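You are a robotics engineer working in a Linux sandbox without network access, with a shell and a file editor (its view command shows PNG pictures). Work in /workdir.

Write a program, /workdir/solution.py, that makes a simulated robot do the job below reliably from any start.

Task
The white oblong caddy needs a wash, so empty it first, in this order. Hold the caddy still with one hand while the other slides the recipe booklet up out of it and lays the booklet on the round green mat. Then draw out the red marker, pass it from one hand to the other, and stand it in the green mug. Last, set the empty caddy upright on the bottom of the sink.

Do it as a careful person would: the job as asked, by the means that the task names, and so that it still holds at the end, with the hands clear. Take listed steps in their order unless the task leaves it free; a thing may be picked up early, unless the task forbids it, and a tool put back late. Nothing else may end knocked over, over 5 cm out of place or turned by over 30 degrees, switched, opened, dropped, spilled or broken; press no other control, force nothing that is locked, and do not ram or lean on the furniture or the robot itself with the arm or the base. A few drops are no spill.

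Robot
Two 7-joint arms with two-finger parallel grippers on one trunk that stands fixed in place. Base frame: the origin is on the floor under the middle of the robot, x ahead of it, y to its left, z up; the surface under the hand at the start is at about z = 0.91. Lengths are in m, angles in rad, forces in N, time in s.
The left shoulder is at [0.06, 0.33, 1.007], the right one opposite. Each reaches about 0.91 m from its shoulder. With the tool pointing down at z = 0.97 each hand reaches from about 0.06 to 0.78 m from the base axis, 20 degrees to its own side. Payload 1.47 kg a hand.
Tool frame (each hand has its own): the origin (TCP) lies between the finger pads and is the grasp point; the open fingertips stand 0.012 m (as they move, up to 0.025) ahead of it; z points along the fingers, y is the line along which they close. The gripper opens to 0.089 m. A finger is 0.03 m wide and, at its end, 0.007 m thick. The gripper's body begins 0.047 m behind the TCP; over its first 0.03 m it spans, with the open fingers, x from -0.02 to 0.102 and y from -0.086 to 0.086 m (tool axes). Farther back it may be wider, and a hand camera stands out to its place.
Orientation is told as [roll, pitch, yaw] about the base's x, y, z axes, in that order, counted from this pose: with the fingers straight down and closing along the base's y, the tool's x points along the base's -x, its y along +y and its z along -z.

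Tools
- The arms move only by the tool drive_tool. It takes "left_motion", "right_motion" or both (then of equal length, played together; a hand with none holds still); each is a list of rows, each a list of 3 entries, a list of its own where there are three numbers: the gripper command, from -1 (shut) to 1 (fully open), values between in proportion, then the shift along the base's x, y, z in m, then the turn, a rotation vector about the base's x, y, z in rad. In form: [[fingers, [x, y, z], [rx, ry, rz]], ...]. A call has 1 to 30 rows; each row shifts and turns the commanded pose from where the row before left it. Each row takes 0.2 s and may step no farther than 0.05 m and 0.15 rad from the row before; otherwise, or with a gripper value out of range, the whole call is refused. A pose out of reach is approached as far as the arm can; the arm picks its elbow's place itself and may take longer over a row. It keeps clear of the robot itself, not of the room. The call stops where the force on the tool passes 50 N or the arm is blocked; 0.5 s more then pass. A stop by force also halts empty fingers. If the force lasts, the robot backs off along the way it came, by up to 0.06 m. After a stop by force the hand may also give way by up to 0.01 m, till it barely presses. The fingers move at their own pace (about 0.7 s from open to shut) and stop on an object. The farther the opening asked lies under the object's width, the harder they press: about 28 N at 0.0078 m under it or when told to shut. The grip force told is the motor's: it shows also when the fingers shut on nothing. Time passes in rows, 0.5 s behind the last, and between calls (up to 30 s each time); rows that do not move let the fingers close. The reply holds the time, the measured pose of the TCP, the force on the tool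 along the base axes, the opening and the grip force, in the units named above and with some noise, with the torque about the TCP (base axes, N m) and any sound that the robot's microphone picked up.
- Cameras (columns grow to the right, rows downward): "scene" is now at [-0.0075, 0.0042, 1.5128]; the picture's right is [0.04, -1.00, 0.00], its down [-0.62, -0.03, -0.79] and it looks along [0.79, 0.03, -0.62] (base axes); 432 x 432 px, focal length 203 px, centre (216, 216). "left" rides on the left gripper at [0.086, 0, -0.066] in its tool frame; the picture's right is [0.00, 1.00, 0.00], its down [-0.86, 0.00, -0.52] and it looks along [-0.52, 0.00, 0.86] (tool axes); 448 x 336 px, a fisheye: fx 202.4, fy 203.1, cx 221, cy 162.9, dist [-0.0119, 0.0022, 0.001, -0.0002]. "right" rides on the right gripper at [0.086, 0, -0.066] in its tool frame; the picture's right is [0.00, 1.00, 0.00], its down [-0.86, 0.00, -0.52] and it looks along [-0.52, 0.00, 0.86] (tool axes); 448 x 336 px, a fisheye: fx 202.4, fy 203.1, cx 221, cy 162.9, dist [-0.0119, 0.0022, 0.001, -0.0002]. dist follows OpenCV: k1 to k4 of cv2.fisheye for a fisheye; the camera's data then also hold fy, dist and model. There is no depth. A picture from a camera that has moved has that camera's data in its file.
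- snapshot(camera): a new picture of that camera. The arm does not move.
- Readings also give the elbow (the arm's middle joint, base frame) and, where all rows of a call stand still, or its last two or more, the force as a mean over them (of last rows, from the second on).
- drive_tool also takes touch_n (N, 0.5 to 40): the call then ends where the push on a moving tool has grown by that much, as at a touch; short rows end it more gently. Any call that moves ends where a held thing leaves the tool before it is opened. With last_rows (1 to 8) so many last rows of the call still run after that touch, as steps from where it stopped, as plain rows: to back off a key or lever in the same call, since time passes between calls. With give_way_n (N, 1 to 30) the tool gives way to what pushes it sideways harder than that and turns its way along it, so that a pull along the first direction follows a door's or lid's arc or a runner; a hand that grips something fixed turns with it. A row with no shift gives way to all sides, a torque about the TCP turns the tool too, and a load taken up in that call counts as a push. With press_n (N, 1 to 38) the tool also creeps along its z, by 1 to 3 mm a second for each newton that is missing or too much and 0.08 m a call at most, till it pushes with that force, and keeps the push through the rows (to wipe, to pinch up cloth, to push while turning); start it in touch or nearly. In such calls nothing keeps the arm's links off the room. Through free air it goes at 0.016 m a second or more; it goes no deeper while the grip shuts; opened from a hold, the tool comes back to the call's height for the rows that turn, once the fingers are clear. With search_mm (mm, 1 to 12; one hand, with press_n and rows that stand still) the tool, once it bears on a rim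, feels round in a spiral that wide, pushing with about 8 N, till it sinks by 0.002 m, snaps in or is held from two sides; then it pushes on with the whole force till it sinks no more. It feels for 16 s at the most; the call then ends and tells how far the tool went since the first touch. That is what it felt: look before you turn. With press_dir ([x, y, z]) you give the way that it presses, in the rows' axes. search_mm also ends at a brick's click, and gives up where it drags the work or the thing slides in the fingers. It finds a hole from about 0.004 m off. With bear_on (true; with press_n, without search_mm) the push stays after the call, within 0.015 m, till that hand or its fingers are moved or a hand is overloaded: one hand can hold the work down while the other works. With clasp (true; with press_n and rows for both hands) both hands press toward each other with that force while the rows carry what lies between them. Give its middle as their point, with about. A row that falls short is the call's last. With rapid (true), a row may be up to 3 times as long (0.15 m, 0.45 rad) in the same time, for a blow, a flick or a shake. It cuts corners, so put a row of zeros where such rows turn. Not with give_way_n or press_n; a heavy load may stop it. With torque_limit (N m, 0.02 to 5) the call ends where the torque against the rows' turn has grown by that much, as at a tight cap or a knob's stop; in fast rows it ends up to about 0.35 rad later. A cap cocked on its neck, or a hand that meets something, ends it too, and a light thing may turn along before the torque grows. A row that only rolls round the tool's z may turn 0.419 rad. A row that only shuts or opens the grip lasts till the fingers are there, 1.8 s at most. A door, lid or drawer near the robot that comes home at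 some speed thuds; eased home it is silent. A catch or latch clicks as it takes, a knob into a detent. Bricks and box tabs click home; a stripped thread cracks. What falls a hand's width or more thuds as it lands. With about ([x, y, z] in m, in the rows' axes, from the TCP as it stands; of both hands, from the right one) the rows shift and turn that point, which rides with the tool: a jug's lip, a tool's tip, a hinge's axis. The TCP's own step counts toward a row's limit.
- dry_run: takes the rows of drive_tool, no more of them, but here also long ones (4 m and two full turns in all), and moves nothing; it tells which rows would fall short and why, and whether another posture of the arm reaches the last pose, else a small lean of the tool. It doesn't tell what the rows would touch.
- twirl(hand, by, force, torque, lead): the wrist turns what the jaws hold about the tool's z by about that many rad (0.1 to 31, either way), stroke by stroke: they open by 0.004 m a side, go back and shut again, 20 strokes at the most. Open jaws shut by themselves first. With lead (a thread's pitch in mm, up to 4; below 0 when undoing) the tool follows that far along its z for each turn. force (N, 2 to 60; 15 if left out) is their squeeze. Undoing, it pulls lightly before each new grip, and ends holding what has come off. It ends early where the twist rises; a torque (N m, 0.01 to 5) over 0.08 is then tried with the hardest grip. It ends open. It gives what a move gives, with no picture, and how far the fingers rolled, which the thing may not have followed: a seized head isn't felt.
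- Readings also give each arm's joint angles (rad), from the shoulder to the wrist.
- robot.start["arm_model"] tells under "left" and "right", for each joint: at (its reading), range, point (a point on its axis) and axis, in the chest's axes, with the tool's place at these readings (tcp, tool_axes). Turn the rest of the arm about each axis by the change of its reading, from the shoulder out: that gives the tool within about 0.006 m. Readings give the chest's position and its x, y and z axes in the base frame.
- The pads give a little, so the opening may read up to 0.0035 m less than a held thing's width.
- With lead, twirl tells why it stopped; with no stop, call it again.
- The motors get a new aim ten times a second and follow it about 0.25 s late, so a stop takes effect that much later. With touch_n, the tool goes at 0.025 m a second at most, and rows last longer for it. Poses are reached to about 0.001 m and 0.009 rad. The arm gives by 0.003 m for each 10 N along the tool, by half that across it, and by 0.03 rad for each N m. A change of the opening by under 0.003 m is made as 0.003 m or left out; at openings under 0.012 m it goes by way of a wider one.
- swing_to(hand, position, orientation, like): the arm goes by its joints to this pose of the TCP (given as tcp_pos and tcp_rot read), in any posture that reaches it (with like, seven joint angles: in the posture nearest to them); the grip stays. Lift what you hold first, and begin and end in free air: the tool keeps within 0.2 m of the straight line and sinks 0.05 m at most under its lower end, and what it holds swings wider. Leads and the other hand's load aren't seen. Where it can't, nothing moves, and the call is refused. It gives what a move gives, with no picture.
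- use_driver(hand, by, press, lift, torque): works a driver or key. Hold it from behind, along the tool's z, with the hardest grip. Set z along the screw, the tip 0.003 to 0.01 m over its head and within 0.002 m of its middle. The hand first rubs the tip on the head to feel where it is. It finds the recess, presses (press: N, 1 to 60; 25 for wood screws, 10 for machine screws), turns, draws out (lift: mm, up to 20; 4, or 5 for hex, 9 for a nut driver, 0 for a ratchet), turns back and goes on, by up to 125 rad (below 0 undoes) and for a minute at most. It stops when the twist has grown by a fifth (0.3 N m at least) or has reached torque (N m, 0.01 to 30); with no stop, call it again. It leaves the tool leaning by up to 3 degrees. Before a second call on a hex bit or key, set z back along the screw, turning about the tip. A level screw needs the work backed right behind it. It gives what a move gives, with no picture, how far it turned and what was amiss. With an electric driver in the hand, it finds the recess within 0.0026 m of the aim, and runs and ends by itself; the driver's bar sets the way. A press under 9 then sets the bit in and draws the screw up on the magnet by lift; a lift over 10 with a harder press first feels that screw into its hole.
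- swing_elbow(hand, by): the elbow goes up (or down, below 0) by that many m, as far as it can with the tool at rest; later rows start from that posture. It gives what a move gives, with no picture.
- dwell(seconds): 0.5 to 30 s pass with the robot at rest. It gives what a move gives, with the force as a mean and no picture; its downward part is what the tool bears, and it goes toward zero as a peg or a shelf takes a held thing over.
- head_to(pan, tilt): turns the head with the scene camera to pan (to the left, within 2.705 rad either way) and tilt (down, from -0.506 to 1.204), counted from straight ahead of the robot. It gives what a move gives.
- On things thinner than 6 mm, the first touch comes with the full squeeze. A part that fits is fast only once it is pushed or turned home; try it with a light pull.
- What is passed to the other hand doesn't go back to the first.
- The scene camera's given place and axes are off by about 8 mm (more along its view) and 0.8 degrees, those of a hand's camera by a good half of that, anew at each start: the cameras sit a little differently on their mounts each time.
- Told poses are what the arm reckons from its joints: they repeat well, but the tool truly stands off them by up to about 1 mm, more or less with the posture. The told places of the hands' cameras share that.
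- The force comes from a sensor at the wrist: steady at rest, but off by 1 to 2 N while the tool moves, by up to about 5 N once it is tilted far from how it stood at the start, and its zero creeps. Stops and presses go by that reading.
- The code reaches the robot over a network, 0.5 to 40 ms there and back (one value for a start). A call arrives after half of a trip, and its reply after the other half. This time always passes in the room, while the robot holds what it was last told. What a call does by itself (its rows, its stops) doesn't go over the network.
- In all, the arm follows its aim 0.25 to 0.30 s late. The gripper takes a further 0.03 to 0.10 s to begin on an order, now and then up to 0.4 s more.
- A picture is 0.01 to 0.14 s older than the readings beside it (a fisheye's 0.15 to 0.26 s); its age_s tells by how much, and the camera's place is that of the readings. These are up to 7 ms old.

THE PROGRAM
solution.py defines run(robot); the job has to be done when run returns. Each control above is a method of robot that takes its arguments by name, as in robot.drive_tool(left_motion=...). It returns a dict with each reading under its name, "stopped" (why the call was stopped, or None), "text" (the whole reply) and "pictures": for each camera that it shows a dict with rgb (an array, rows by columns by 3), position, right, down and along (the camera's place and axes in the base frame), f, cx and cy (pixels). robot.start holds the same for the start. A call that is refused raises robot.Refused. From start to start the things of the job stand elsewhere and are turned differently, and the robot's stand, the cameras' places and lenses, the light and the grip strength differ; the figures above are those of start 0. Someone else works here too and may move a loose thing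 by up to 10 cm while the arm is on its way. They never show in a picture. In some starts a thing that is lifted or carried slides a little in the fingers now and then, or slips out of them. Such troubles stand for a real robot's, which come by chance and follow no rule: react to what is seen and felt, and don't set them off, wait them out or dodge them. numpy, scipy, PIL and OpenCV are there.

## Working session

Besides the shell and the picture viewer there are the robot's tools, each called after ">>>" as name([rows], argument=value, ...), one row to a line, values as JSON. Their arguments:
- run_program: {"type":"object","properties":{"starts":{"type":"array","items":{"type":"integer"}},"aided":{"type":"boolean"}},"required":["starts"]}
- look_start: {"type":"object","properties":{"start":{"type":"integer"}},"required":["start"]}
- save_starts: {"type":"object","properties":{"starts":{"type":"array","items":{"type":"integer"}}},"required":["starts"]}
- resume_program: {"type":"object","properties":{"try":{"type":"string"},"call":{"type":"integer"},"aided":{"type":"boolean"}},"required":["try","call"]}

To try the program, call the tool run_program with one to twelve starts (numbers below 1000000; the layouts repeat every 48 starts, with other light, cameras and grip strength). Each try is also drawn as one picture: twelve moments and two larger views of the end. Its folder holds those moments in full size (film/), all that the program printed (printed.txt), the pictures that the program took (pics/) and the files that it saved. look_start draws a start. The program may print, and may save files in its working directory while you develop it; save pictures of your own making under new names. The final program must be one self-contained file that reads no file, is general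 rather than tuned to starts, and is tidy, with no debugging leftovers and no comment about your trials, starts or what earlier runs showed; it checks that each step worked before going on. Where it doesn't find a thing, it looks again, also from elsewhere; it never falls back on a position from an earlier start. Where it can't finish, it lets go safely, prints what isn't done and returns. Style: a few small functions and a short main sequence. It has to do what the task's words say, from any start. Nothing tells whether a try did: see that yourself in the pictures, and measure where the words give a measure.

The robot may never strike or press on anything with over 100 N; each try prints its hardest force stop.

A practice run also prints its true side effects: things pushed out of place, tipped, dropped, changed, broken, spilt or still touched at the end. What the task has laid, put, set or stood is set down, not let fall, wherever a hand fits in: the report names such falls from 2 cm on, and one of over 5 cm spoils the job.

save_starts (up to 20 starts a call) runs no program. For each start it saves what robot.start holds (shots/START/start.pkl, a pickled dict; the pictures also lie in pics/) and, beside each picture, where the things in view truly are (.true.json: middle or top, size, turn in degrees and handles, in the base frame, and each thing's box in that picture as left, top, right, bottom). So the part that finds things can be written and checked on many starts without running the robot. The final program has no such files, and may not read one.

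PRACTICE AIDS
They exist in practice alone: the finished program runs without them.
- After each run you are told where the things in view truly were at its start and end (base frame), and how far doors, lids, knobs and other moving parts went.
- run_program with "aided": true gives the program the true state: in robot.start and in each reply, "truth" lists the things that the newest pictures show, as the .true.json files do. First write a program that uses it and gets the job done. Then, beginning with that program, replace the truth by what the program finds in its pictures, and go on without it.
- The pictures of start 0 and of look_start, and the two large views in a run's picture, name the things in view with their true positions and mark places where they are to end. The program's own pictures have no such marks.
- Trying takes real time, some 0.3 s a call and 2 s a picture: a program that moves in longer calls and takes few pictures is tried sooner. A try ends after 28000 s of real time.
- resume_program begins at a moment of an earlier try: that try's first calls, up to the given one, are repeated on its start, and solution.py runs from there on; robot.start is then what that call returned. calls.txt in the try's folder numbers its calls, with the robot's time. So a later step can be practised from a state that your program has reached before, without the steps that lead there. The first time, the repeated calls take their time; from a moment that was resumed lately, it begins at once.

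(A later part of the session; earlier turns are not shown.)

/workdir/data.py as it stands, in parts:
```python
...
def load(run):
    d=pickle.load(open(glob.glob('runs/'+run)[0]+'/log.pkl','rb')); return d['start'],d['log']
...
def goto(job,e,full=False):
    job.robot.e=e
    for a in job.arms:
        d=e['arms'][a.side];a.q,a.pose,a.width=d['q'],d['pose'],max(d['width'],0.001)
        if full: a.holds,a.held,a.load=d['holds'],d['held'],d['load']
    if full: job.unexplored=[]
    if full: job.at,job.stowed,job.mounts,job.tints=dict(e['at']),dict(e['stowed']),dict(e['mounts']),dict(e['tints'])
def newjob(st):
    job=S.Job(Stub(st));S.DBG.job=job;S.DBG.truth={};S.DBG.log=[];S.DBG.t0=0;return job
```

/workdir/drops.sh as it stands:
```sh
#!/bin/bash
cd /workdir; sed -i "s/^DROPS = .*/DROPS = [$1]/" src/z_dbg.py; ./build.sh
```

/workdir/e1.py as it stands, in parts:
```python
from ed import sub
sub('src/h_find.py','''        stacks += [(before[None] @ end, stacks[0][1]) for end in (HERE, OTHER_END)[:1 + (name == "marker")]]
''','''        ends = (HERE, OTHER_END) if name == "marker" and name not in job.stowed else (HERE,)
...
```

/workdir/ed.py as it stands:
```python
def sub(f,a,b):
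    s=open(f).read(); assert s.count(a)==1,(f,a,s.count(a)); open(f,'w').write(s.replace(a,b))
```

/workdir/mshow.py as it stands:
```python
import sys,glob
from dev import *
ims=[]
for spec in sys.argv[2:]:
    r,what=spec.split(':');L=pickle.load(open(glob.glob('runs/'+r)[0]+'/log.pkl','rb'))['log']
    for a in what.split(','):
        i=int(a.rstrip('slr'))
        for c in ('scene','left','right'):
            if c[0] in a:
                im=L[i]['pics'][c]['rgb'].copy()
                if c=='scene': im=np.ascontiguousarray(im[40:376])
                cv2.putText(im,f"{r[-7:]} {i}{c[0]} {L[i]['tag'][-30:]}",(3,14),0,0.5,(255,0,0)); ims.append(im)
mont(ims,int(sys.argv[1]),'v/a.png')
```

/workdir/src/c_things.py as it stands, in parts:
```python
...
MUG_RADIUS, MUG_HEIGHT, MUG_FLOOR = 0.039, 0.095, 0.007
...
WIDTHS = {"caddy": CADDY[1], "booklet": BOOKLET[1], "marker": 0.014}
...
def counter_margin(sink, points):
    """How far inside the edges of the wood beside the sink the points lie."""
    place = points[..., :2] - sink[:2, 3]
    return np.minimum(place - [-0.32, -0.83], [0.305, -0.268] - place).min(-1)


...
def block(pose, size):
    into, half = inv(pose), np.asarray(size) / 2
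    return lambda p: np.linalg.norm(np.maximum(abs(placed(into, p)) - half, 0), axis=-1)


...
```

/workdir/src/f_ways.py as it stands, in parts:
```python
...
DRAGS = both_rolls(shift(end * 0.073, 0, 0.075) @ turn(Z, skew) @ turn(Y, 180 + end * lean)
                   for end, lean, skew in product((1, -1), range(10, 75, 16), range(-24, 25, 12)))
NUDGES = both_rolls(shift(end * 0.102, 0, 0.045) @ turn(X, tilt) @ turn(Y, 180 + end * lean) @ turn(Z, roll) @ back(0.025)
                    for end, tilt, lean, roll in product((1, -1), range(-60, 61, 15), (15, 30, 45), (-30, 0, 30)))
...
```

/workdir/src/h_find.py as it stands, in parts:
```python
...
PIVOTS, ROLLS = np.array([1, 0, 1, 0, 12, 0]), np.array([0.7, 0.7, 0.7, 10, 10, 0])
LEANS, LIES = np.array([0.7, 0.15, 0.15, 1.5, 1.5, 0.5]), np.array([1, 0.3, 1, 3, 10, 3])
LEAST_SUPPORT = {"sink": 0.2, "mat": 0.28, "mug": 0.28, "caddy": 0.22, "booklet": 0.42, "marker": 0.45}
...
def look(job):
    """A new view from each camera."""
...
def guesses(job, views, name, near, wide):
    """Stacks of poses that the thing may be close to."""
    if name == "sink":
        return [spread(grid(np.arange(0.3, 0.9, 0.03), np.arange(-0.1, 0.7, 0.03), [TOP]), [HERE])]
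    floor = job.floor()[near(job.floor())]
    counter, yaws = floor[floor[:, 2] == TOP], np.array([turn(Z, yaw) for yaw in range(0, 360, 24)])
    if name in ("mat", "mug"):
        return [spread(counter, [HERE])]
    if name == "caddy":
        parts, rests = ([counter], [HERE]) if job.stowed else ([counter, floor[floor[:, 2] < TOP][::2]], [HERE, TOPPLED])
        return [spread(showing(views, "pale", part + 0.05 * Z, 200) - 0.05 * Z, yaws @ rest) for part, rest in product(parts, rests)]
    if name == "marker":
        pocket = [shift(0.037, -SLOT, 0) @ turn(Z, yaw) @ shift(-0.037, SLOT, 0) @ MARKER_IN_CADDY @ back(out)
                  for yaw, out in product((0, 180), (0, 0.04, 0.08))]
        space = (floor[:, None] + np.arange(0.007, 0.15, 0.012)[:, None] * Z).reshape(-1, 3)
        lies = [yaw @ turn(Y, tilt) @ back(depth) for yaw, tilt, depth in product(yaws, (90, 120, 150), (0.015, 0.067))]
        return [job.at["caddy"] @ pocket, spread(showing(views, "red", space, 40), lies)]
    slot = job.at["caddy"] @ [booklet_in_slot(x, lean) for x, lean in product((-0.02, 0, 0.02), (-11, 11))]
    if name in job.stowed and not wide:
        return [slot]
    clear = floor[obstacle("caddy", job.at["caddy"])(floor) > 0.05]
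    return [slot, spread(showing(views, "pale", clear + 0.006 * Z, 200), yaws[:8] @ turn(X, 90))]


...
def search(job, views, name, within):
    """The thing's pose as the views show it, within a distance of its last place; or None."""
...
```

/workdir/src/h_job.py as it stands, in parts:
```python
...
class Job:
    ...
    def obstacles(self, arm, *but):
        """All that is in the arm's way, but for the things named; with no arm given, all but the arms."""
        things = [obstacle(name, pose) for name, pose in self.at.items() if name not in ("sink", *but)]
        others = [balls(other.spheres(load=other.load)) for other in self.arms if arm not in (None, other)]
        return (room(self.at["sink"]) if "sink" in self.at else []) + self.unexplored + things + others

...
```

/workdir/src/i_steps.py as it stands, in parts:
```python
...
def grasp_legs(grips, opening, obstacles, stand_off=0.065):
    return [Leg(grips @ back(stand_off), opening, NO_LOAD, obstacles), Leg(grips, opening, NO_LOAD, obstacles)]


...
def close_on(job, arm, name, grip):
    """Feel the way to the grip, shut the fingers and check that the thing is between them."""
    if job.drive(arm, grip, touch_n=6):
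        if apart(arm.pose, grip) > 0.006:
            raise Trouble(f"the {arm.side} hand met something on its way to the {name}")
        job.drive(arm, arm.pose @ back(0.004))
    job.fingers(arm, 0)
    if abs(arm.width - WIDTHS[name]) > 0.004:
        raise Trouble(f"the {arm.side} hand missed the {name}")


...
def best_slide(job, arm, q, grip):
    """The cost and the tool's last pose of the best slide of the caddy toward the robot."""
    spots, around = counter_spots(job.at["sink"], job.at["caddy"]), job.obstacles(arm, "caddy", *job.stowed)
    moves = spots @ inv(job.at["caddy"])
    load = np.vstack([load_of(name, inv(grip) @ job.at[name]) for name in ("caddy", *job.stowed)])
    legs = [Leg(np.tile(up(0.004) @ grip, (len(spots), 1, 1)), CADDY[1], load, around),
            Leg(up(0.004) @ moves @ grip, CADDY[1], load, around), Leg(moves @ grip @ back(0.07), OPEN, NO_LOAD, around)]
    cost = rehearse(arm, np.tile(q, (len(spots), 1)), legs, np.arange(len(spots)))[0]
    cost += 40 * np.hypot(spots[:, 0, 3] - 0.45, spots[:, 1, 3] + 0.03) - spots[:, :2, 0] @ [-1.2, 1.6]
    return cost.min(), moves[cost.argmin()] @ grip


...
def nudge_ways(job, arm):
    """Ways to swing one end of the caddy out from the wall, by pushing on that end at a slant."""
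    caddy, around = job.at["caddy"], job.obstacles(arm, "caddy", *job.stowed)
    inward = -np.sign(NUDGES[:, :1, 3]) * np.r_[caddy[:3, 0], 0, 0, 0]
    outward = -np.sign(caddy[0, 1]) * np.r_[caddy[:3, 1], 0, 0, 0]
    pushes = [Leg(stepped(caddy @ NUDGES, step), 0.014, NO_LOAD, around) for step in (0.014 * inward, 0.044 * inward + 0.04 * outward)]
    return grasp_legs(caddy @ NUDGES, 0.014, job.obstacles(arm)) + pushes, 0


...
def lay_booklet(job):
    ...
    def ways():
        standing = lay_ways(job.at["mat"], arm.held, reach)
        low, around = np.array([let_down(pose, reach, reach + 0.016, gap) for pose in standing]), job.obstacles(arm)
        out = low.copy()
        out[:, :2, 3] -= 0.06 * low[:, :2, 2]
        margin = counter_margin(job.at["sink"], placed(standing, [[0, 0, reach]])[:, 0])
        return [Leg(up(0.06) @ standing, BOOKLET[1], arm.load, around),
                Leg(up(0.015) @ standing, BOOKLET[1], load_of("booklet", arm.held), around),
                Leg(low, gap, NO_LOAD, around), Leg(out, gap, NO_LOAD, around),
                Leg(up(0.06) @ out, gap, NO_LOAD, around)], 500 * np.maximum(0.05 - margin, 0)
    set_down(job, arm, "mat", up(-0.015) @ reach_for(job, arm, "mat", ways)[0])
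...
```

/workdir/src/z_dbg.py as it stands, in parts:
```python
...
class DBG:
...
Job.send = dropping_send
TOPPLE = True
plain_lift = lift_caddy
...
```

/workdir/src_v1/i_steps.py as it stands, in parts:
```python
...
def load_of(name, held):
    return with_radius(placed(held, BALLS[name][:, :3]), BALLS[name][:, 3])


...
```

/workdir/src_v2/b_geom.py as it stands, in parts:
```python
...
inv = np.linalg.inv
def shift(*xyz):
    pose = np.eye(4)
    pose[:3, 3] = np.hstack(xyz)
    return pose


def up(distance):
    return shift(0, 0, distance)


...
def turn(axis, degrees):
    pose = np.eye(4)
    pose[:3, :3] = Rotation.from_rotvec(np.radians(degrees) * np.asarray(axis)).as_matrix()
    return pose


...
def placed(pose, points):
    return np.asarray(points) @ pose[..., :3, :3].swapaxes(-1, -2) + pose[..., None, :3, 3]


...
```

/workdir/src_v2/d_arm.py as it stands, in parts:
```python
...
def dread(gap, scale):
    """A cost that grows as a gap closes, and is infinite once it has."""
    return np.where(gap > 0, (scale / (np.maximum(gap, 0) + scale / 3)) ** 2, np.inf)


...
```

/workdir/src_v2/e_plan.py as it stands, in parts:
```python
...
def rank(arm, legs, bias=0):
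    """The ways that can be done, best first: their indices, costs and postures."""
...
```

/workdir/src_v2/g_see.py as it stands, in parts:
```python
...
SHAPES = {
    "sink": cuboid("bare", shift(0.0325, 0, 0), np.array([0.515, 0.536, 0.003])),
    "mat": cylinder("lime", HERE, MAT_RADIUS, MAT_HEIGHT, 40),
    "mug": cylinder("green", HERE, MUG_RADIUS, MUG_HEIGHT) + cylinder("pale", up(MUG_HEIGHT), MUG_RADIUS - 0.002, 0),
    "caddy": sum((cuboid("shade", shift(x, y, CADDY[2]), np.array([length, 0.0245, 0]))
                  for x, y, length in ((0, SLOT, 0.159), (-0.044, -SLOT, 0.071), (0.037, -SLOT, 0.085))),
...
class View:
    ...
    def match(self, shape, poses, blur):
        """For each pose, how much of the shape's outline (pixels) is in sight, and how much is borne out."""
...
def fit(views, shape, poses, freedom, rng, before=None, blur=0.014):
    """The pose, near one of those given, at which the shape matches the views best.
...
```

View /workdir/v/a.png

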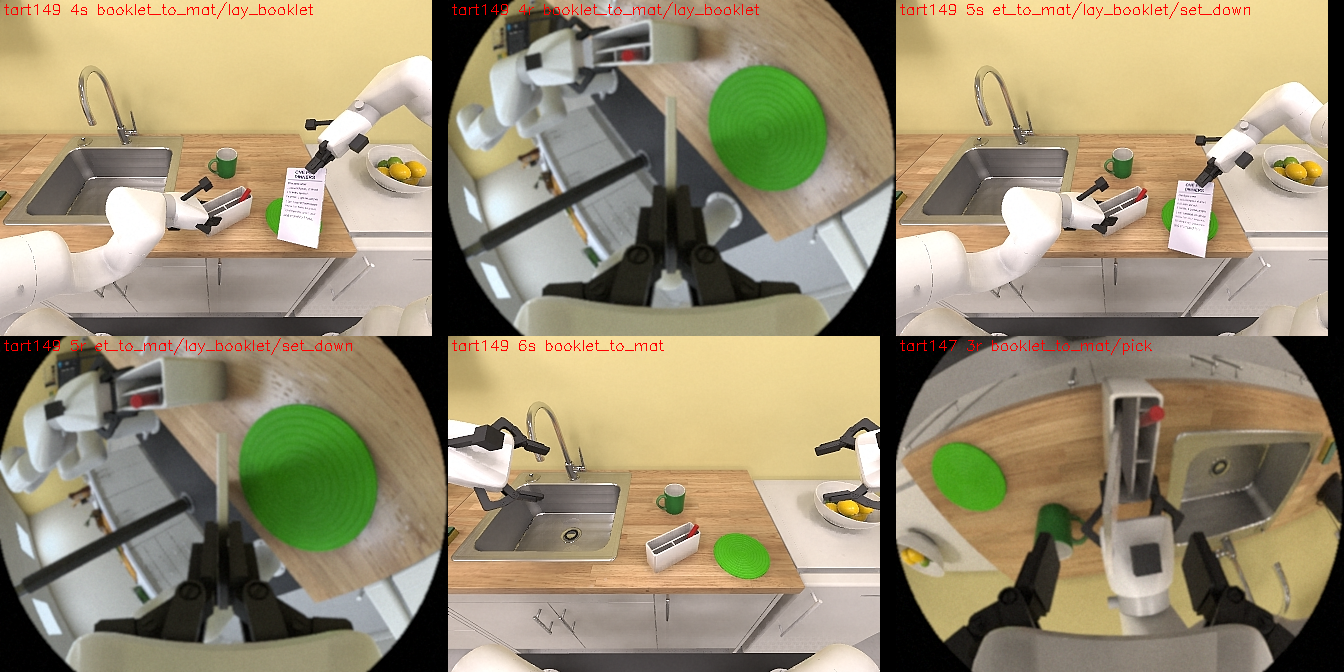

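```bash
cd /workdir && python3 - <<'E'
from ed import sub
f='src/i_steps.py'
sub(f,'''        margin = counter_margin(job.at["sink"], placed(standing, [[0, 0, reach]])[:, 0])
''','''        margin = counter_margin(job.at["sink"], placed(standing, arm.load[:, :3])).min(1)
''')
sub(f,'500 * np.maximum(0.05 - margin, 0)','1000 * np.maximum(0.045 - margin, 0)')
sub(f,'''    if abs(arm.width - WIDTHS[name]) > 0.004:''','''    if not WIDTHS[name] - 0.004 < arm.width < 1.1 * WIDTHS[name] + 0.003:''')
sub(f,'''    load = np.vstack([load_of(name, inv(grip) @ job.at[name]) for name in ("caddy", *job.stowed)])
''','''    load = np.vstack([load_of(name, inv(grip) @ job.at[name]) for name in ("caddy", *job.stowed)])
    for distance in around:                   # what is tight already may stay so
        load[:, 3] = np.minimum(load[:, 3], distance(placed(grip, load[:, :3])) - 0.006)
''')
sub(f,'''for step in (0.014 * inward, 0.044 * inward + 0.04 * outward)]
    return grasp_legs(caddy @ NUDGES, 0.014, job.obstacles(arm)) + pushes, 0
''','''for step in (0.014 * inward, 0.044 * inward + 0.045 * outward)]
    to_mug = np.linalg.norm(caddy[:3, 3] + 0.115 * inward[:, :3] - job.at["mug"][:3, 3], axis=1)
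    return grasp_legs(caddy @ NUDGES, 0.014, job.obstacles(arm)) + pushes, dread(to_mug - MUG_RADIUS, 0.01)
''')
f='src/h_find.py'
sub(f,'np.array([0.7, 0.15, 0.15, 1.5, 1.5, 0.5])','np.array([0.15, 0.15, 0.15, 1.5, 1.5, 0.5])')
sub(f,'product((-0.02, 0, 0.02), (-11, 11))]','product(np.linspace(-0.024, 0.024, 7), (-11, 11))]')
sub('src/z_dbg.py','TOPPLE = True','TOPPLE = False')
E
./build.sh; cat > r16.py <<'E'
from data import *
for run,i in (('017_start147',3),('017_start147',4),('014_start130',3),('014_start137',3)):
    st,L=load(run);job=newjob(st);goto(job,L[i],True);v=S.look(job)
    if i==4: job.at,job.stowed=dict(L[3]['at']),dict(L[3]['stowed'])
    S.search(job,v,'booklet',0.14)
st,L=load('017_start64');job=newjob(st)
for i,e in enumerate(L[:8]): print(i,e['tag'],e['at'].get('caddy',S.HERE)[:2,3].round(3))
goto(job,L[5],True);S.DBG.note=lambda *a:print(*a)
for arm in job.arms:
    above=[S.block(job.at["booklet"] @ S.up(0.06), S.BOOKLET + [0, 0, 0.12])]
    w,c,q=S.rank(arm,S.grasp_legs(job.at['caddy']@S.DRAGS,S.OPEN,job.obstacles(arm)+above));print(arm.side,w[:10],c[:10].round(1))
    for k in range(min(len(w),5)): print(S.best_slide(job,arm,q[k,-1],job.at['caddy']@S.DRAGS[w[k]])[0])
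E
OMP_NUM_THREADS=1 python3 r16.py
```

```text
   look 0 
   found booklet 0.14 93:0.48 97:0.49 43:0.30 [ 0.359 -0.015  1.018] err [-2. -3.  1. -1.]
   look 0 
   found booklet 0.14 80:0.49 81:0.48 38:0.30 [ 0.357 -0.014  1.017] err [-4. -2. -0.  0.]
   look 0 
   found booklet 0.14 20:0.27 22:0.21 23:0.20 [0.499 0.122 1.017] err [ 1.  1. -0.  0.]
   look 0 
   found booklet 0.14 76:0.43 79:0.40 56:0.32 [0.531 0.046 1.017] err [2. 2. 0. 1.]
0 survey [0. 0.]
1 survey [0. 0.]
2 regroup [ 0.758 -0.048]
3 bring_closer/push_caddy [ 0.758 -0.048]
4 bring_closer/push_caddy/regroup [ 0.758 -0.047]
5 regroup [ 0.743 -0.086]
6 bring_closer/push_caddy [ 0.743 -0.085]
7 bring_closer/push_caddy/regroup [ 0.745 -0.085]
left [48 38 38 39 39 48] [ 8.3 10.5 10.6 11.  11.  20.3]
13.313863522190113
13.632325121285865
13.878020022527442
13.688457025295858
13.731820390695338
right [] []
```

>>> run_program(starts=[160,208,197,169,170,171,172,173,174,175,176,177], aided=true)

```text
start 160: the program ran to its end; ended at 768 s after 241 calls; force stops 0; side effects: caddy tipped; caddy was dropped, not set down; picture: runs/018_start160/film.png
truly, at the start (base frame, m): white recipe caddy middle [0.756, -0.047, 0.957], turned 87.0 degrees; recipe booklet middle [0.732, -0.058, 1.017], turned 87.0 degrees; green trivet top [0.518, -0.35, 0.916], turned 90.0 degrees; mug top [0.732, -0.228, 0.917], turned -133.0 degrees; sink bowl inside top [0.502, 0.325, 0.74], turned -90.0 degrees; tap spout middle [0.659, 0.325, 1.182], turned to 0.0 degrees (shut 0.0, open 60.0); silicone trivet middle [0.518, -0.35, 0.913], turned 90.0 degrees
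truly, at the end (base frame, m): white recipe caddy middle [0.498, 0.451, 0.787], turned 42.0 degrees; recipe booklet middle [0.518, -0.338, 0.919], turned 17.0 degrees; green trivet top [0.518, -0.35, 0.916], turned 90.0 degrees; mug top [0.732, -0.228, 0.917], turned -133.0 degrees; sink bowl inside top [0.502, 0.325, 0.74], turned -90.0 degrees; tap spout middle [0.659, 0.325, 1.182], turned to 0.0 degrees (shut 0.0, open 60.0); silicone trivet middle [0.518, -0.35, 0.913], turned 90.0 degrees
truly, parts that move: tap spout turns from 0 (shut) to 60 (open) degrees: 0 at the start, 0 to 0 on the way, 0 at the end; tap lever turns from 0 (shut) to 40 (open) degrees: -0 at the start, -0 to -0 on the way, -0 at the end
Trying again: the left arm finds no free way
Trying again: the left arm finds no free way
Trying again: the caddy did not come to stand where the sink should be
Trying again: neither arm reaches the caddy
Trying again: neither arm reaches the caddy
Trying again: neither arm reaches the caddy
Trying again: neither arm reaches the caddy
Not done, since neither arm reaches the caddy: set the caddy in the sink

start 208: the program ran to its end; ended at 537 s after 200 calls; force stops 0; side effects: none; picture: runs/018_start208/film.png
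truly, at the start (base frame, m): white recipe caddy middle [0.756, -0.047, 0.957], turned 87.0 degrees; recipe booklet middle [0.732, -0.058, 1.017], turned 87.0 degrees; green trivet top [0.518, -0.35, 0.916], turned 90.0 degrees; mug top [0.732, -0.228, 0.917], turned -133.0 degrees; sink bowl inside top [0.502, 0.325, 0.74], turned -90.0 degrees; silicone trivet middle [0.518, -0.35, 0.913], turned 90.0 degrees; tap spout middle [0.659, 0.325, 1.182], turned to 0.0 degrees (shut 0.0, open 60.0)
truly, at the end (base frame, m): white recipe caddy middle [0.456, 0.242, 0.787], turned 165.0 degrees; recipe booklet middle [0.514, -0.333, 0.919], turned 0.0 degrees; green trivet top [0.518, -0.35, 0.916], turned 90.0 degrees; mug top [0.734, -0.241, 0.917], turned -137.0 degrees; sink bowl inside top [0.502, 0.325, 0.74], turned -90.0 degrees; tap spout middle [0.659, 0.325, 1.182], turned to 0.0 degrees (shut 0.0, open 60.0); silicone trivet middle [0.518, -0.35, 0.913], turned 90.0 degrees
truly, parts that move: tap spout turns from 0 (shut) to 60 (open) degrees: 0 at the start, 0 to 0 on the way, 0 at the end; tap lever turns from 0 (shut) to 40 (open) degrees: -0 at the start, -0 to -0 on the way, -0 at the end; right sink counter sink cupboard door turns from 0 (shut) to 94 (open) degrees: 0 at the start, 0 to 0 on the way, 0 at the end
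Trying again: the left arm finds no free way
Trying again: the left arm finds no free way
Trying again: the left arm finds no free way
Trying again: the left arm finds no free way
Trying again: the marker did not come to stand where the mug should be

start 197: the program ran to its end; ended at 265 s after 104 calls; force stops 0; side effects: none; picture: runs/018_start197/film.png
truly, at the start (base frame, m): white recipe caddy middle [0.397, -0.026, 0.957], turned -58.0 degrees; recipe booklet middle [0.411, -0.003, 1.017], turned -58.0 degrees; green trivet top [0.402, -0.25, 0.916], turned 90.0 degrees; red marker middle [0.398, -0.056, 0.962], turned -58.0 degrees; sink bowl inside top [0.602, 0.425, 0.74], turned -90.0 degrees; marker cap middle [0.415, -0.083, 1.012], turned -58.0 degrees; silicone trivet middle [0.402, -0.25, 0.913], turned 90.0 degrees
truly, at the end (base frame, m): white recipe caddy middle [0.557, 0.341, 0.787], turned -15.0 degrees; recipe booklet middle [0.41, -0.245, 0.919], turned 179.0 degrees; green trivet top [0.402, -0.25, 0.916], turned 90.0 degrees; sink bowl inside top [0.602, 0.425, 0.74], turned -90.0 degrees; silicone trivet middle [0.402, -0.25, 0.913], turned 90.0 degrees; tap spout middle [0.759, 0.425, 1.182], turned to 0.0 degrees (shut 0.0, open 60.0); marker cap middle [0.628, -0.039, 1.027], turned -104.0 degrees
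truly, parts that move: tap spout turns from 0 (shut) to 60 (open) degrees: 0 at the start, 0 to 0 on the way, 0 at the end; right sink counter sink cupboard door turns from 0 (shut) to 94 (open) degrees: 0 at the start, 0 to 0 on the way, 0 at the end; tap lever turns from 0 (shut) to 40 (open) degrees: -0 at the start, -0 to -0 on the way, -0 at the end

start 169: the program ran to its end; ended at 258 s after 103 calls; force stops 0; side effects: none; picture: runs/018_start169/film.png
truly, at the start (base frame, m): white recipe caddy middle [0.538, -0.044, 0.957], turned 61.0 degrees; recipe booklet middle [0.512, -0.043, 1.017], turned 61.0 degrees; green trivet top [0.672, -0.3, 0.916], turned 90.0 degrees; sink bowl inside top [0.652, 0.375, 0.74], turned -90.0 degrees; marker cap middle [0.579, -0.001, 1.012], turned 61.0 degrees
truly, at the end (base frame, m): white recipe caddy middle [0.608, 0.258, 0.787], turned 90.0 degrees; recipe booklet middle [0.668, -0.286, 0.919], turned 6.0 degrees; green trivet top [0.672, -0.3, 0.916], turned 90.0 degrees; mug top [0.888, -0.202, 0.917], turned 171.0 degrees; sink bowl inside top [0.652, 0.375, 0.74], turned -90.0 degrees
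truly, parts that move: tap lever turns from 0 (shut) to 40 (open) degrees: -0 at the start, -0 to -0 on the way, -0 at the end; tap spout turns from 0 (shut) to 60 (open) degrees: 0 at the start, 0 to 0 on the way, 0 at the end; right sink counter sink cupboard door turns from 0 (shut) to 94 (open) degrees: 0 at the start, 0 to 0 on the way, 0 at the end

start 170: the program ran to its end; ended at 280 s after 111 calls; force stops 0; side effects: none; picture: runs/018_start170/film.png
truly, at the start (base frame, m): white recipe caddy middle [0.59, 0.026, 0.959], turned -179.0 degrees; recipe booklet middle [0.603, 0.0, 1.017], turned -179.0 degrees; green trivet top [0.415, -0.35, 0.916], turned 90.0 degrees; mug top [0.511, -0.166, 0.917], turned 49.0 degrees; sink bowl inside top [0.652, 0.325, 0.74], turned -90.0 degrees; marker cap middle [0.532, 0.035, 1.013], turned 180.0 degrees; mug middle [0.523, -0.152, 0.957], turned 49.0 degrees; silicone trivet middle [0.415, -0.35, 0.913], turned 90.0 degrees
truly, at the end (base frame, m): white recipe caddy middle [0.608, 0.244, 0.787], turned -180.0 degrees; recipe booklet middle [0.421, -0.352, 0.919], turned 106.0 degrees; green trivet top [0.415, -0.35, 0.916], turned 90.0 degrees; red marker middle [0.512, -0.155, 0.966], turned -95.0 degrees; mug top [0.511, -0.166, 0.917], turned 49.0 degrees; sink bowl inside top [0.652, 0.325, 0.74], turned -90.0 degrees; marker cap middle [0.508, -0.133, 1.021], turned -95.0 degrees; mug middle [0.523, -0.152, 0.957], turned 49.0 degrees; silicone trivet middle [0.415, -0.35, 0.913], turned 90.0 degrees
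truly, parts that move: tap lever turns from 0 (shut) to 40 (open) degrees: -0 at the start, -0 to -0 on the way, -0 at the end; tap spout turns from 0 (shut) to 60 (open) degrees: 0 at the start, 0 to 0 on the way, 0 at the end; right sink counter sink cupboard door turns from 0 (shut) to 94 (open) degrees: 0 at the start, 0 to 0 on the way, 0 at the end

start 171: the program ran to its end; ended at 248 s after 104 calls; force stops 0; side effects: none; picture: runs/018_start171/film.png
truly, at the start (base frame, m): white recipe caddy middle [0.534, 0.02, 0.957], turned -1.0 degrees; recipe booklet middle [0.522, 0.044, 1.017], turned -1.0 degrees; green trivet top [0.437, -0.3, 0.916], turned 90.0 degrees; mug top [0.741, -0.209, 0.917], turned -114.0 degrees; sink bowl inside top [0.652, 0.375, 0.74], turned -90.0 degrees; marker cap middle [0.592, 0.005, 1.012], turned 0.0 degrees; silicone trivet middle [0.437, -0.3, 0.913], turned 90.0 degrees
truly, at the end (base frame, m): white recipe caddy middle [0.601, 0.294, 0.787], turned 0.0 degrees; recipe booklet middle [0.432, -0.283, 0.919], turned -3.0 degrees; green trivet top [0.437, -0.3, 0.916], turned 90.0 degrees; red marker middle [0.752, -0.2, 0.967], turned -57.0 degrees; mug top [0.741, -0.209, 0.917], turned -114.0 degrees; sink bowl inside top [0.652, 0.375, 0.74], turned -90.0 degrees; silicone trivet middle [0.437, -0.3, 0.913], turned 90.0 degrees
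truly, parts that move: tap spout turns from 0 (shut) to 60 (open) degrees: 0 at the start, 0 to 0 on the way, 0 at the end; tap lever turns from 0 (shut) to 40 (open) degrees: -0 at the start, -0 to -0 on the way, -0 at the end; right sink counter sink cupboard door turns from 0 (shut) to 94 (open) degrees: 0 at the start, 0 to 0 on the way, 0 at the end

start 172: the program ran to its end; ended at 248 s after 104 calls; force stops 0; side effects: none; picture: runs/018_start172/film.png
truly, at the start (base frame, m): white recipe caddy middle [0.434, -0.005, 0.957], turned 30.0 degrees; recipe booklet middle [0.412, 0.009, 1.017], turned 30.0 degrees; green trivet top [0.597, -0.3, 0.916], turned 90.0 degrees; red marker middle [0.464, -0.005, 0.962], turned 30.0 degrees; mug top [0.725, -0.079, 0.917], turned -3.0 degrees; sink bowl inside top [0.602, 0.375, 0.74], turned -90.0 degrees; marker cap middle [0.491, 0.011, 1.012], turned 30.0 degrees; silicone trivet middle [0.597, -0.3, 0.913], turned 90.0 degrees
truly, at the end (base frame, m): white recipe caddy middle [0.558, 0.298, 0.787], turned 106.0 degrees; recipe booklet middle [0.59, -0.294, 0.919], turned -15.0 degrees; green trivet top [0.597, -0.3, 0.916], turned 90.0 degrees; mug top [0.725, -0.079, 0.917], turned -3.0 degrees; sink bowl inside top [0.602, 0.375, 0.74], turned -90.0 degrees
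truly, parts that move: tap spout turns from 0 (shut) to 60 (open) degrees: 0 at the start, 0 to 0 on the way, 0 at the end; tap lever turns from 0 (shut) to 40 (open) degrees: -0 at the start, -0 to -0 on the way, -0 at the end; right sink counter sink cupboard door turns from 0 (shut) to 94 (open) degrees: 0 at the start, 0 to 0 on the way, 0 at the end

start 173: the program ran to its end; ended at 268 s after 105 calls; force stops 0; side effects: none; picture: runs/018_start173/film.png
truly, at the start (base frame, m): white recipe caddy middle [0.619, -0.068, 0.957], turned -170.0 degrees; recipe booklet middle [0.635, -0.089, 1.017], turned -170.0 degrees; green trivet top [0.613, -0.35, 0.916], turned 90.0 degrees; mug top [0.819, -0.052, 0.917], turned -175.0 degrees; sink bowl inside top [0.602, 0.325, 0.74], turned -90.0 degrees; marker cap middle [0.56, -0.064, 1.012], turned -170.0 degrees; tap spout middle [0.759, 0.325, 1.182], turned to 0.0 degrees (shut 0.0, open 60.0)
truly, at the end (base frame, m): white recipe caddy middle [0.559, 0.242, 0.787], turned -45.0 degrees; recipe booklet middle [0.614, -0.341, 0.919], turned -163.0 degrees; green trivet top [0.613, -0.35, 0.916], turned 90.0 degrees; mug top [0.819, -0.053, 0.917], turned -175.0 degrees; sink bowl inside top [0.602, 0.325, 0.74], turned -90.0 degrees; tap spout middle [0.759, 0.325, 1.182], turned to 0.0 degrees (shut 0.0, open 60.0)
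truly, parts that move: tap spout turns from 0 (shut) to 60 (open) degrees: 0 at the start, 0 to 0 on the way, 0 at the end; tap lever turns from 0 (shut) to 40 (open) degrees: -0 at the start, -0 to -0 on the way, -0 at the end; right sink counter sink cupboard door turns from 0 (shut) to 94 (open) degrees: 0 at the start, 0 to 0 on the way, 0 at the end

start 174: the program ran to its end; ended at 253 s after 103 calls; force stops 0; side effects: none; picture: runs/018_start174/film.png
truly, at the start (base frame, m): white recipe caddy middle [0.579, 0.051, 0.957], turned -1.0 degrees; recipe booklet middle [0.567, 0.075, 1.017], turned -1.0 degrees; green trivet top [0.646, -0.25, 0.916], turned 90.0 degrees; red marker middle [0.605, 0.036, 0.962], turned -1.0 degrees; mug top [0.79, -0.028, 0.917], turned -105.0 degrees; sink bowl inside top [0.652, 0.425, 0.74], turned -90.0 degrees; marker cap middle [0.636, 0.035, 1.012], turned -1.0 degrees; silicone trivet middle [0.646, -0.25, 0.913], turned 90.0 degrees
truly, at the end (base frame, m): white recipe caddy middle [0.607, 0.342, 0.787], turned 0.0 degrees; recipe booklet middle [0.65, -0.235, 0.919], turned -9.0 degrees; green trivet top [0.646, -0.25, 0.916], turned 90.0 degrees; mug top [0.79, -0.028, 0.917], turned -105.0 degrees; sink bowl inside top [0.652, 0.425, 0.74], turned -90.0 degrees
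truly, parts that move: tap spout turns from 0 (shut) to 60 (open) degrees: 0 at the start, 0 to 0 on the way, 0 at the end; tap lever turns from 0 (shut) to 40 (open) degrees: -0 at the start, -0 to -0 on the way, -0 at the end; right sink counter sink cupboard door turns from 0 (shut) to 94 (open) degrees: 0 at the start, 0 to 0 on the way, 0 at the end

start 175: the program ran to its end; ended at 329 s after 125 calls; force stops 0; side effects: none; picture: runs/018_start175/film.png
truly, at the start (base frame, m): white recipe caddy middle [0.6, -0.067, 0.957], turned -53.0 degrees; recipe booklet middle [0.612, -0.043, 1.017], turned -53.0 degrees; green trivet top [0.66, -0.3, 0.916], turned 90.0 degrees; mug top [0.823, -0.037, 0.917], turned -110.0 degrees; sink bowl inside top [0.652, 0.375, 0.74], turned -90.0 degrees; marker cap middle [0.623, -0.122, 1.012], turned -53.0 degrees
truly, at the end (base frame, m): white recipe caddy middle [0.609, 0.291, 0.787], turned 0.0 degrees; recipe booklet middle [0.663, -0.296, 0.919], turned 17.0 degrees; green trivet top [0.66, -0.3, 0.916], turned 90.0 degrees; mug top [0.823, -0.037, 0.917], turned -110.0 degrees; sink bowl inside top [0.652, 0.375, 0.74], turned -90.0 degrees
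truly, parts that move: tap spout turns from 0 (shut) to 60 (open) degrees: 0 at the start, 0 to 0 on the way, 0 at the end; tap lever turns from 0 (shut) to 40 (open) degrees: -0 at the start, -0 to -0 on the way, -0 at the end; right sink counter sink cupboard door turns from 0 (shut) to 94 (open) degrees: 0 at the start, 0 to 0 on the way, 0 at the end
Trying again: the left arm finds no free way

start 176: the program ran to its end; ended at 265 s after 104 calls; force stops 0; side effects: none; picture: runs/018_start176/film.png
truly, at the start (base frame, m): white recipe caddy middle [0.505, -0.036, 0.957], turned -175.0 degrees; recipe booklet middle [0.519, -0.058, 1.017], turned -175.0 degrees; green trivet top [0.5, -0.211, 0.916], turned 90.0 degrees; mug top [0.833, 0.018, 0.917], turned 144.0 degrees; sink bowl inside top [0.652, 0.425, 0.74], turned -90.0 degrees; marker cap middle [0.446, -0.027, 1.012], turned -174.0 degrees; silicone trivet middle [0.5, -0.211, 0.913], turned 90.0 degrees
truly, at the end (base frame, m): white recipe caddy middle [0.599, 0.348, 0.787], turned -45.0 degrees; recipe booklet middle [0.457, -0.198, 0.919], turned -131.0 degrees; green trivet top [0.5, -0.211, 0.916], turned 90.0 degrees; mug top [0.833, 0.018, 0.917], turned 144.0 degrees; sink bowl inside top [0.652, 0.425, 0.74], turned -90.0 degrees; silicone trivet middle [0.5, -0.211, 0.913], turned 90.0 degrees
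truly, parts that move: tap lever turns from 0 (shut) to 40 (open) degrees: -0 at the start, -0 to -0 on the way, -0 at the end; tap spout turns from 0 (shut) to 60 (open) degrees: 0 at the start, 0 to 0 on the way, 0 at the end; right sink counter sink cupboard door turns from 0 (shut) to 94 (open) degrees: 0 at the start, 0 to 0 on the way, 0 at the end

start 177: the program ran to its end; ended at 764 s after 235 calls; force stops 0; side effects: none; picture: runs/018_start177/film.png
truly, at the start (base frame, m): white recipe caddy middle [0.43, 0.058, 0.957], turned -86.0 degrees; recipe booklet middle [0.453, 0.072, 1.017], turned -86.0 degrees; green trivet top [0.606, -0.25, 0.916], turned 90.0 degrees; mug top [0.77, -0.01, 0.917], turned 95.0 degrees; sink bowl inside top [0.702, 0.425, 0.74], turned -90.0 degrees; marker cap middle [0.419, 0.0, 1.012], turned -86.0 degrees; silicone trivet middle [0.606, -0.25, 0.913], turned 90.0 degrees
truly, at the end (base frame, m): white recipe caddy middle [0.661, 0.34, 0.787], turned -30.0 degrees; recipe booklet middle [0.604, -0.242, 0.919], turned -146.0 degrees; green trivet top [0.606, -0.25, 0.916], turned 90.0 degrees; mug top [0.77, -0.01, 0.917], turned 95.0 degrees
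truly, parts that move: tap lever turns from 0 (shut) to 40 (open) degrees: -0 at the start, -0 to -0 on the way, -0 at the end; tap spout turns from 0 (shut) to 60 (open) degrees: 0 at the start, 0 to 0 on the way, 0 at the end
Trying again: the caddy does not stand in the sink
Trying again: the caddy does not stay in one place
Trying again: neither arm reaches the caddy
Trying again: neither arm reaches the caddy
Trying again: neither arm reaches the caddy
Not done, since neither arm reaches the caddy: set the caddy in the sink
```

```bash
cd /workdir && cl(){ sed 's/q=\[[^]]*\]//' | grep -v "# check\|# ways" | cut -c1-190; }; echo 177; grep -A60 "caddy_to_sink/set_down" runs/018_start177/dbg.txt | grep -E "found caddy|TROUBLE|look" | cl | head -14; echo 160; grep -B14 -A16 "did not come to stand" runs/018_start160/dbg.txt | cl; echo 208;  grep -E "TROUBLE|MOVED|slide" runs/018_start208/dbg.txt | cl; grep -B8 "did not come to stand" runs/018_start208/dbg.txt | cl; echo; python3 summ.py 018_start176
```

```text
177
   look 13 caddy_to_sink/set_down
   look 14 caddy_to_sink/locate
   found caddy 0.14 66:0.17 23:0.17 18:0.12 16:0.12 [0.66  0.342 0.74 ] err [-1.  2.  0. -0.]
   look 15 caddy_to_sink/locate
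   found caddy 0.28 -19:0.13 -32:0.12 -21:0.10 -8:0.12 -48:0.09 -84:0.04 [0.526 0.269 0.769] err [-89. -82. -18.  90.]
   look 16 caddy_to_sink/locate
   found caddy inf 99:0.26 136:0.50 -18:0.10 55:0.28 -36:0.05 -43:0.03 [ 0.571 -0.285  0.939] err [ -51. -599.  152.   90.]
   # TROUBLE the caddy does not stand in the sink
   look 17 regroup
   found caddy 0.14 92:0.23 189:0.59 188:0.59 96:0.33 [ 0.553 -0.25   0.939] err [ -69. -565.  152.   90.]
   look 18 caddy_to_sink/push_caddy
   found caddy 0.14 1:0.13 246:0.34 133:0.20 132:0.20 [ 0.635 -0.198  0.939] err [ -65. -564.  152.   90.]
   look 19 caddy_to_sink/push_caddy
   found caddy 0.14 35:0.15 202:0.44 130:0.23 -5:0.12 [ 0.516 -0.282  0.939] err [-106. -596.  152.   90.]
160
 319.2 l n=28  p=[0.4383, -0.0649, 1.0388] w=0.0887 F=[0.1, -0.2, 0.3]   
   look 18 caddy_to_sink/lift_caddy/lift_caddy/pick
   found caddy 0.14 506:0.35 195:0.37 503:0.35 504:0.35 [ 0.438 -0.065  0.91 ] err [-2.  1.  0. -1.]
   # reach caddy 0.0004 [1.00842387]
 329.1 l n=2  p=[0.4386, -0.0647, 1.0397] w=0.0887 F=[-0.1, -0.4, -0.2]   
 332.2 l n=4 {'touch_n': 6} p=[0.4384, -0.0641, 0.9734] w=0.0887 F=[0.0, -0.2, 0.4]   
 334.0 l n=1  p=[0.4383, -0.0643, 0.9735] w=0.0585 F=[0.2, -0.3, 0.3]   
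 336.1 l n=5  p=[0.4386, -0.0648, 1.0189] w=0.058 F=[0.0, -0.1, -4.1]   
   # plan left 100 3.7
 346.5 l n=28  p=[0.454, 0.2474, 1.0233] w=0.058 F=[-0.6, -0.4, -4.1]   
 354.4 l n=15 {'touch_n': 5} p=[0.4541, 0.2458, 0.852] w=0.058 F=[0.0, -0.1, -2.7]  STOP stopped in row 13 (left hand): the force on the tool changed by as much as was asked; the  
   # TROUBLE the caddy did not come to stand where the sink should be
   # plan right 24 0.2
 356.6 r n=2  p=[0.3274, -0.2411, 1.2902] w=0.0887 F=[-0.1, 0.1, 0.3]   
 359.1 l n=10  p=[0.4533, 0.2463, 0.9522] w=0.058 F=[-0.1, -0.4, -3.9]   
   # plan left 27 6.9
 369.7 l n=29  p=[0.4191, 0.1726, 1.2098] w=0.058 F=[-0.2, -0.6, -4.2]   
 376.0 l n=29  p=[0.3349, 0.2287, 1.2951] w=0.0 F=[-0.1, -0.4, 0.0]  STOP stopped in row 29 (left hand): the held thing left the tool; the commanded pose is now the thud, thud
   MOVED white recipe caddy [0.451, 0.38, 0.836] 38.0 -> [0.456, 0.385, 0.832] 38.0
   MOVED white recipe caddy [0.456, 0.385, 0.832] 38.0 -> [0.482, 0.41, 0.815] 39.0
   MOVED white recipe caddy [0.482, 0.41, 0.815] 39.0 -> [0.498, 0.441, 0.794] 41.0
   look 19 regroup
   found caddy 0.14 -28:0.09 20:0.18 -91:0.11 -146:0.08 [0.358 0.266 0.769] err [ -93. -173.  -25.  -85.]
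   # plan right 19 -10.6
   MOVED white recipe caddy [0.498, 0.441, 0.794] 41.0 -> [0.498, 0.451, 0.787] 42.0
208
   # TROUBLE the left arm finds no free way
   MOVED white recipe caddy [0.756, -0.047, 0.957] 87.0 -> [0.741, -0.081, 0.957] 97.0
   # TROUBLE the left arm finds no free way
   MOVED white recipe caddy [0.741, -0.081, 0.957] 97.0 -> [0.734, -0.115, 0.957] 111.0
   MOVED mug_goal [0.732, -0.228, 0.917] -133.0 -> [0.734, -0.241, 0.917] -138.0
   # TROUBLE the left arm finds no free way
   # slide left inf
   # TROUBLE the left arm finds no free way
   # slide left 9.315265281808616
   # TROUBLE the marker did not come to stand where the mug should be
   look 23 marker_to_mug/stand_marker
   found mug 0.14 168:0.40 167:0.40 153:0.36 [ 0.731 -0.244  0.91 ] err [-3. -3.]
   # reach mug 0.0038 [6.62009256]
 410.3 r n=2  p=[0.6741, -0.2767, 1.1578] w=0.0144 F=[-0.2, 0.9, 4.3]   
 411.6 r n=4  p=[0.7048, -0.2586, 1.14] w=0.0144 F=[-0.1, 0.6, 5.1]   
 413.8 r n=9 {'touch_n': 5} p=[0.71, -0.2554, 1.1165] w=0.0144 F=[-0.1, 1.2, 6.6]  STOP stopped in row 4 (right hand): the force on the tool changed by as much as was asked; the  
   # TROUBLE the marker did not come to stand where the mug should be

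018_start176 plans r11 l19 r17 r17 | 13 off47 -1 red2.9 11
```

```bash
cd /workdir && grep -A200 "look 19 regroup" runs/018_start160/dbg.txt | grep -E "found caddy" | cut -c1-170 | head -8;  python3 mshow.py 3 018_start177:14sl,15l 018_start160:20sl 018_start208:23r
```

```text
   found caddy 0.14 -28:0.09 20:0.18 -91:0.11 -146:0.08 [0.358 0.266 0.769] err [ -93. -173.  -25.  -85.]
   found caddy 0.28 -60:0.07 -20:0.15 -12:0.11 26:0.22 -97:0.11 -179:0.07 [0.359 0.143 0.769] err [ -92. -307.  -18.  -90.]
   found caddy 0.14 -85:0.07 13:0.21 -15:0.10 46:0.18 46:0.18 46:0.18 [0.359 0.143 0.769] err [ -92. -307.  -18.  -90.]
   found caddy 0.14 -43:0.10 0:0.20 13:0.13 -14:0.11 -34:0.07 -39:0.07 [0.413 0.279 0.74 ] err [ -85. -172.    0. -180.]
   found caddy 0.28 -40:0.10 68:0.28 9:0.13 89:0.27 89:0.27 85:0.25 [0.356 0.144 0.769] err [ -95. -306.  -18.  -90.]
   found caddy 0.14 37:0.20 79:0.31 -33:0.09 15:0.15 -18:0.09 -19:0.09 [0.354 0.159 0.939] err [-143. -339.  152.  -90.]
   found caddy 0.14 -16:0.13 24:0.23 -49:0.10 -7:0.12 50:0.21 -0:0.12 [0.356 0.156 0.939] err [-144. -342.  152.  -90.]
   found caddy 0.14 -85:0.07 16:0.21 -23:0.09 24:0.20 10:0.15 6:0.13 [0.297 0.15  0.769] err [-154. -301.  -18.  -90.]
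```

View /workdir/v/a.png

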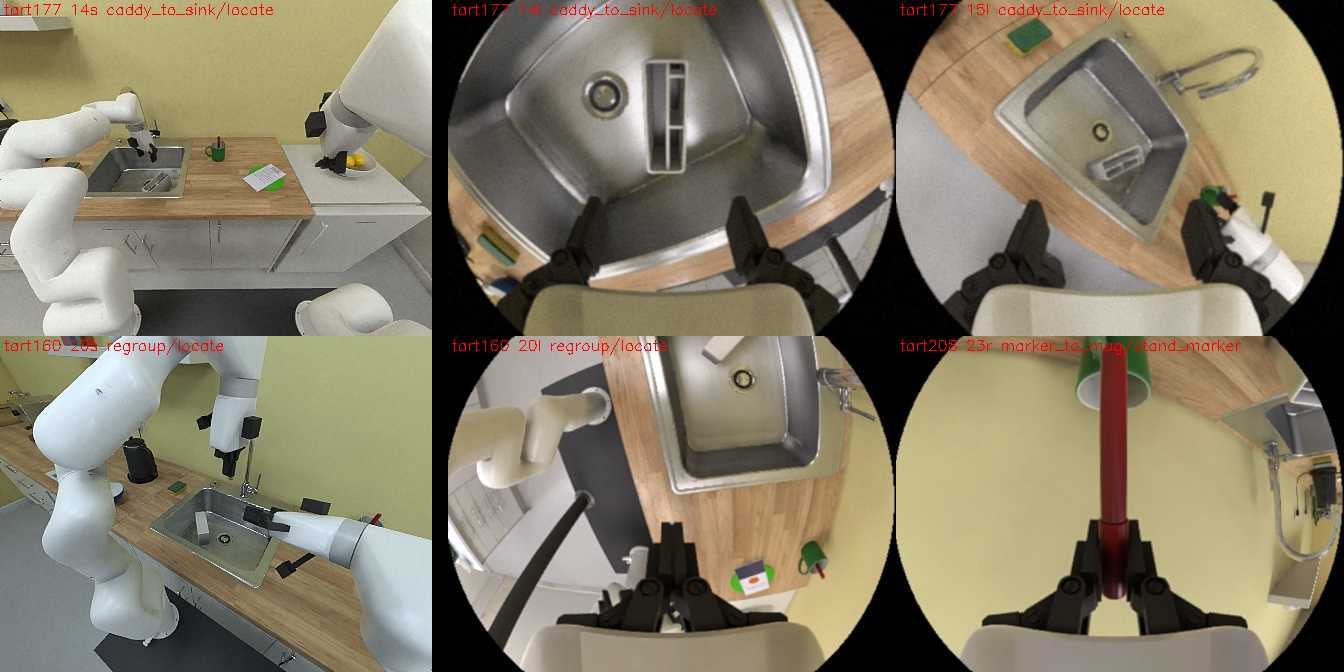

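```bash
cd /workdir && cat > r17.py <<'E'
from data import *
S.DBG.console=False
S.DBG.found=lambda *a:None
S.DBG.pic=lambda j,c,r:r
cases=[]
for d in sorted(glob.glob('runs/01[4-8]*')):
    run=d[5:];st,L=load(run);job=newjob(st)
    for i,e in enumerate(L):
        if e['tag'].endswith('caddy_to_sink/locate'):
            goto(job,e,True);v=S.look(job);cases.append((run,v,job.at['caddy'],job.at['sink']));break
def stats(shape,blurs=(0.004,0.002)):
    rng=np.random.default_rng(0);out=[]
    for run,v,p,sink in cases:
        fs=[S.fit(v,shape,(p@S.turn(S.Z,a))[None],S.SWIVELS,rng,p@S.turn(S.Z,a),0.006) for a in (0,180)]
        f=max(fs,key=lambda f:f.score)
        g=S.fit(v,shape,np.array([S.shift(0,np.sign(sink[1,3]-p[1,3])*0.13,0)@p]),S.SWIVELS,rng,None,0.006)
        row=[]
        for x in (f,g):
            for b in blurs:
                s,bo=np.sum([w.match(shape,x.pose[None],b) for w in v],0);row.append(bo[0]/(s[0]+20))
        out.append(row+[fs[1].score>fs[0].score])
    out=np.array(out,float);print(np.percentile(out,[0,10,50,90,100],axis=0).round(2), out[:,-1].mean())
if __name__=='__main__':
    print(len(cases));stats(S.SHAPES['caddy'])
    stats([s for s in S.SHAPES['caddy'] if s[0]=='shade'])
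    stats([s for s in S.SHAPES['caddy'] if s[0]=='pale'])
E
OMP_NUM_THREADS=1 python3 r17.py
```

```text
43
[[0.12 0.13 0.03 0.03 0.  ]
 [0.14 0.15 0.03 0.03 0.  ]
 [0.18 0.18 0.04 0.04 0.  ]
 [0.19 0.2  0.08 0.07 1.  ]
 [0.2  0.22 0.09 0.09 1.  ]] 0.37209302325581395
[[ 0.12  0.14 -0.    0.    0.  ]
 [ 0.14  0.16  0.01  0.01  0.  ]
 [ 0.17  0.19  0.02  0.02  0.  ]
 [ 0.2   0.22  0.05  0.07  1.  ]
 [ 0.21  0.25  0.08  0.1   1.  ]] 0.4418604651162791
[[0.14 0.13 0.06 0.06 0.  ]
 [0.16 0.16 0.07 0.07 0.  ]
 [0.19 0.2  0.08 0.08 0.  ]
 [0.22 0.24 0.1  0.1  1.  ]
 [0.23 0.26 0.15 0.15 1.  ]] 0.4883720930232558
```

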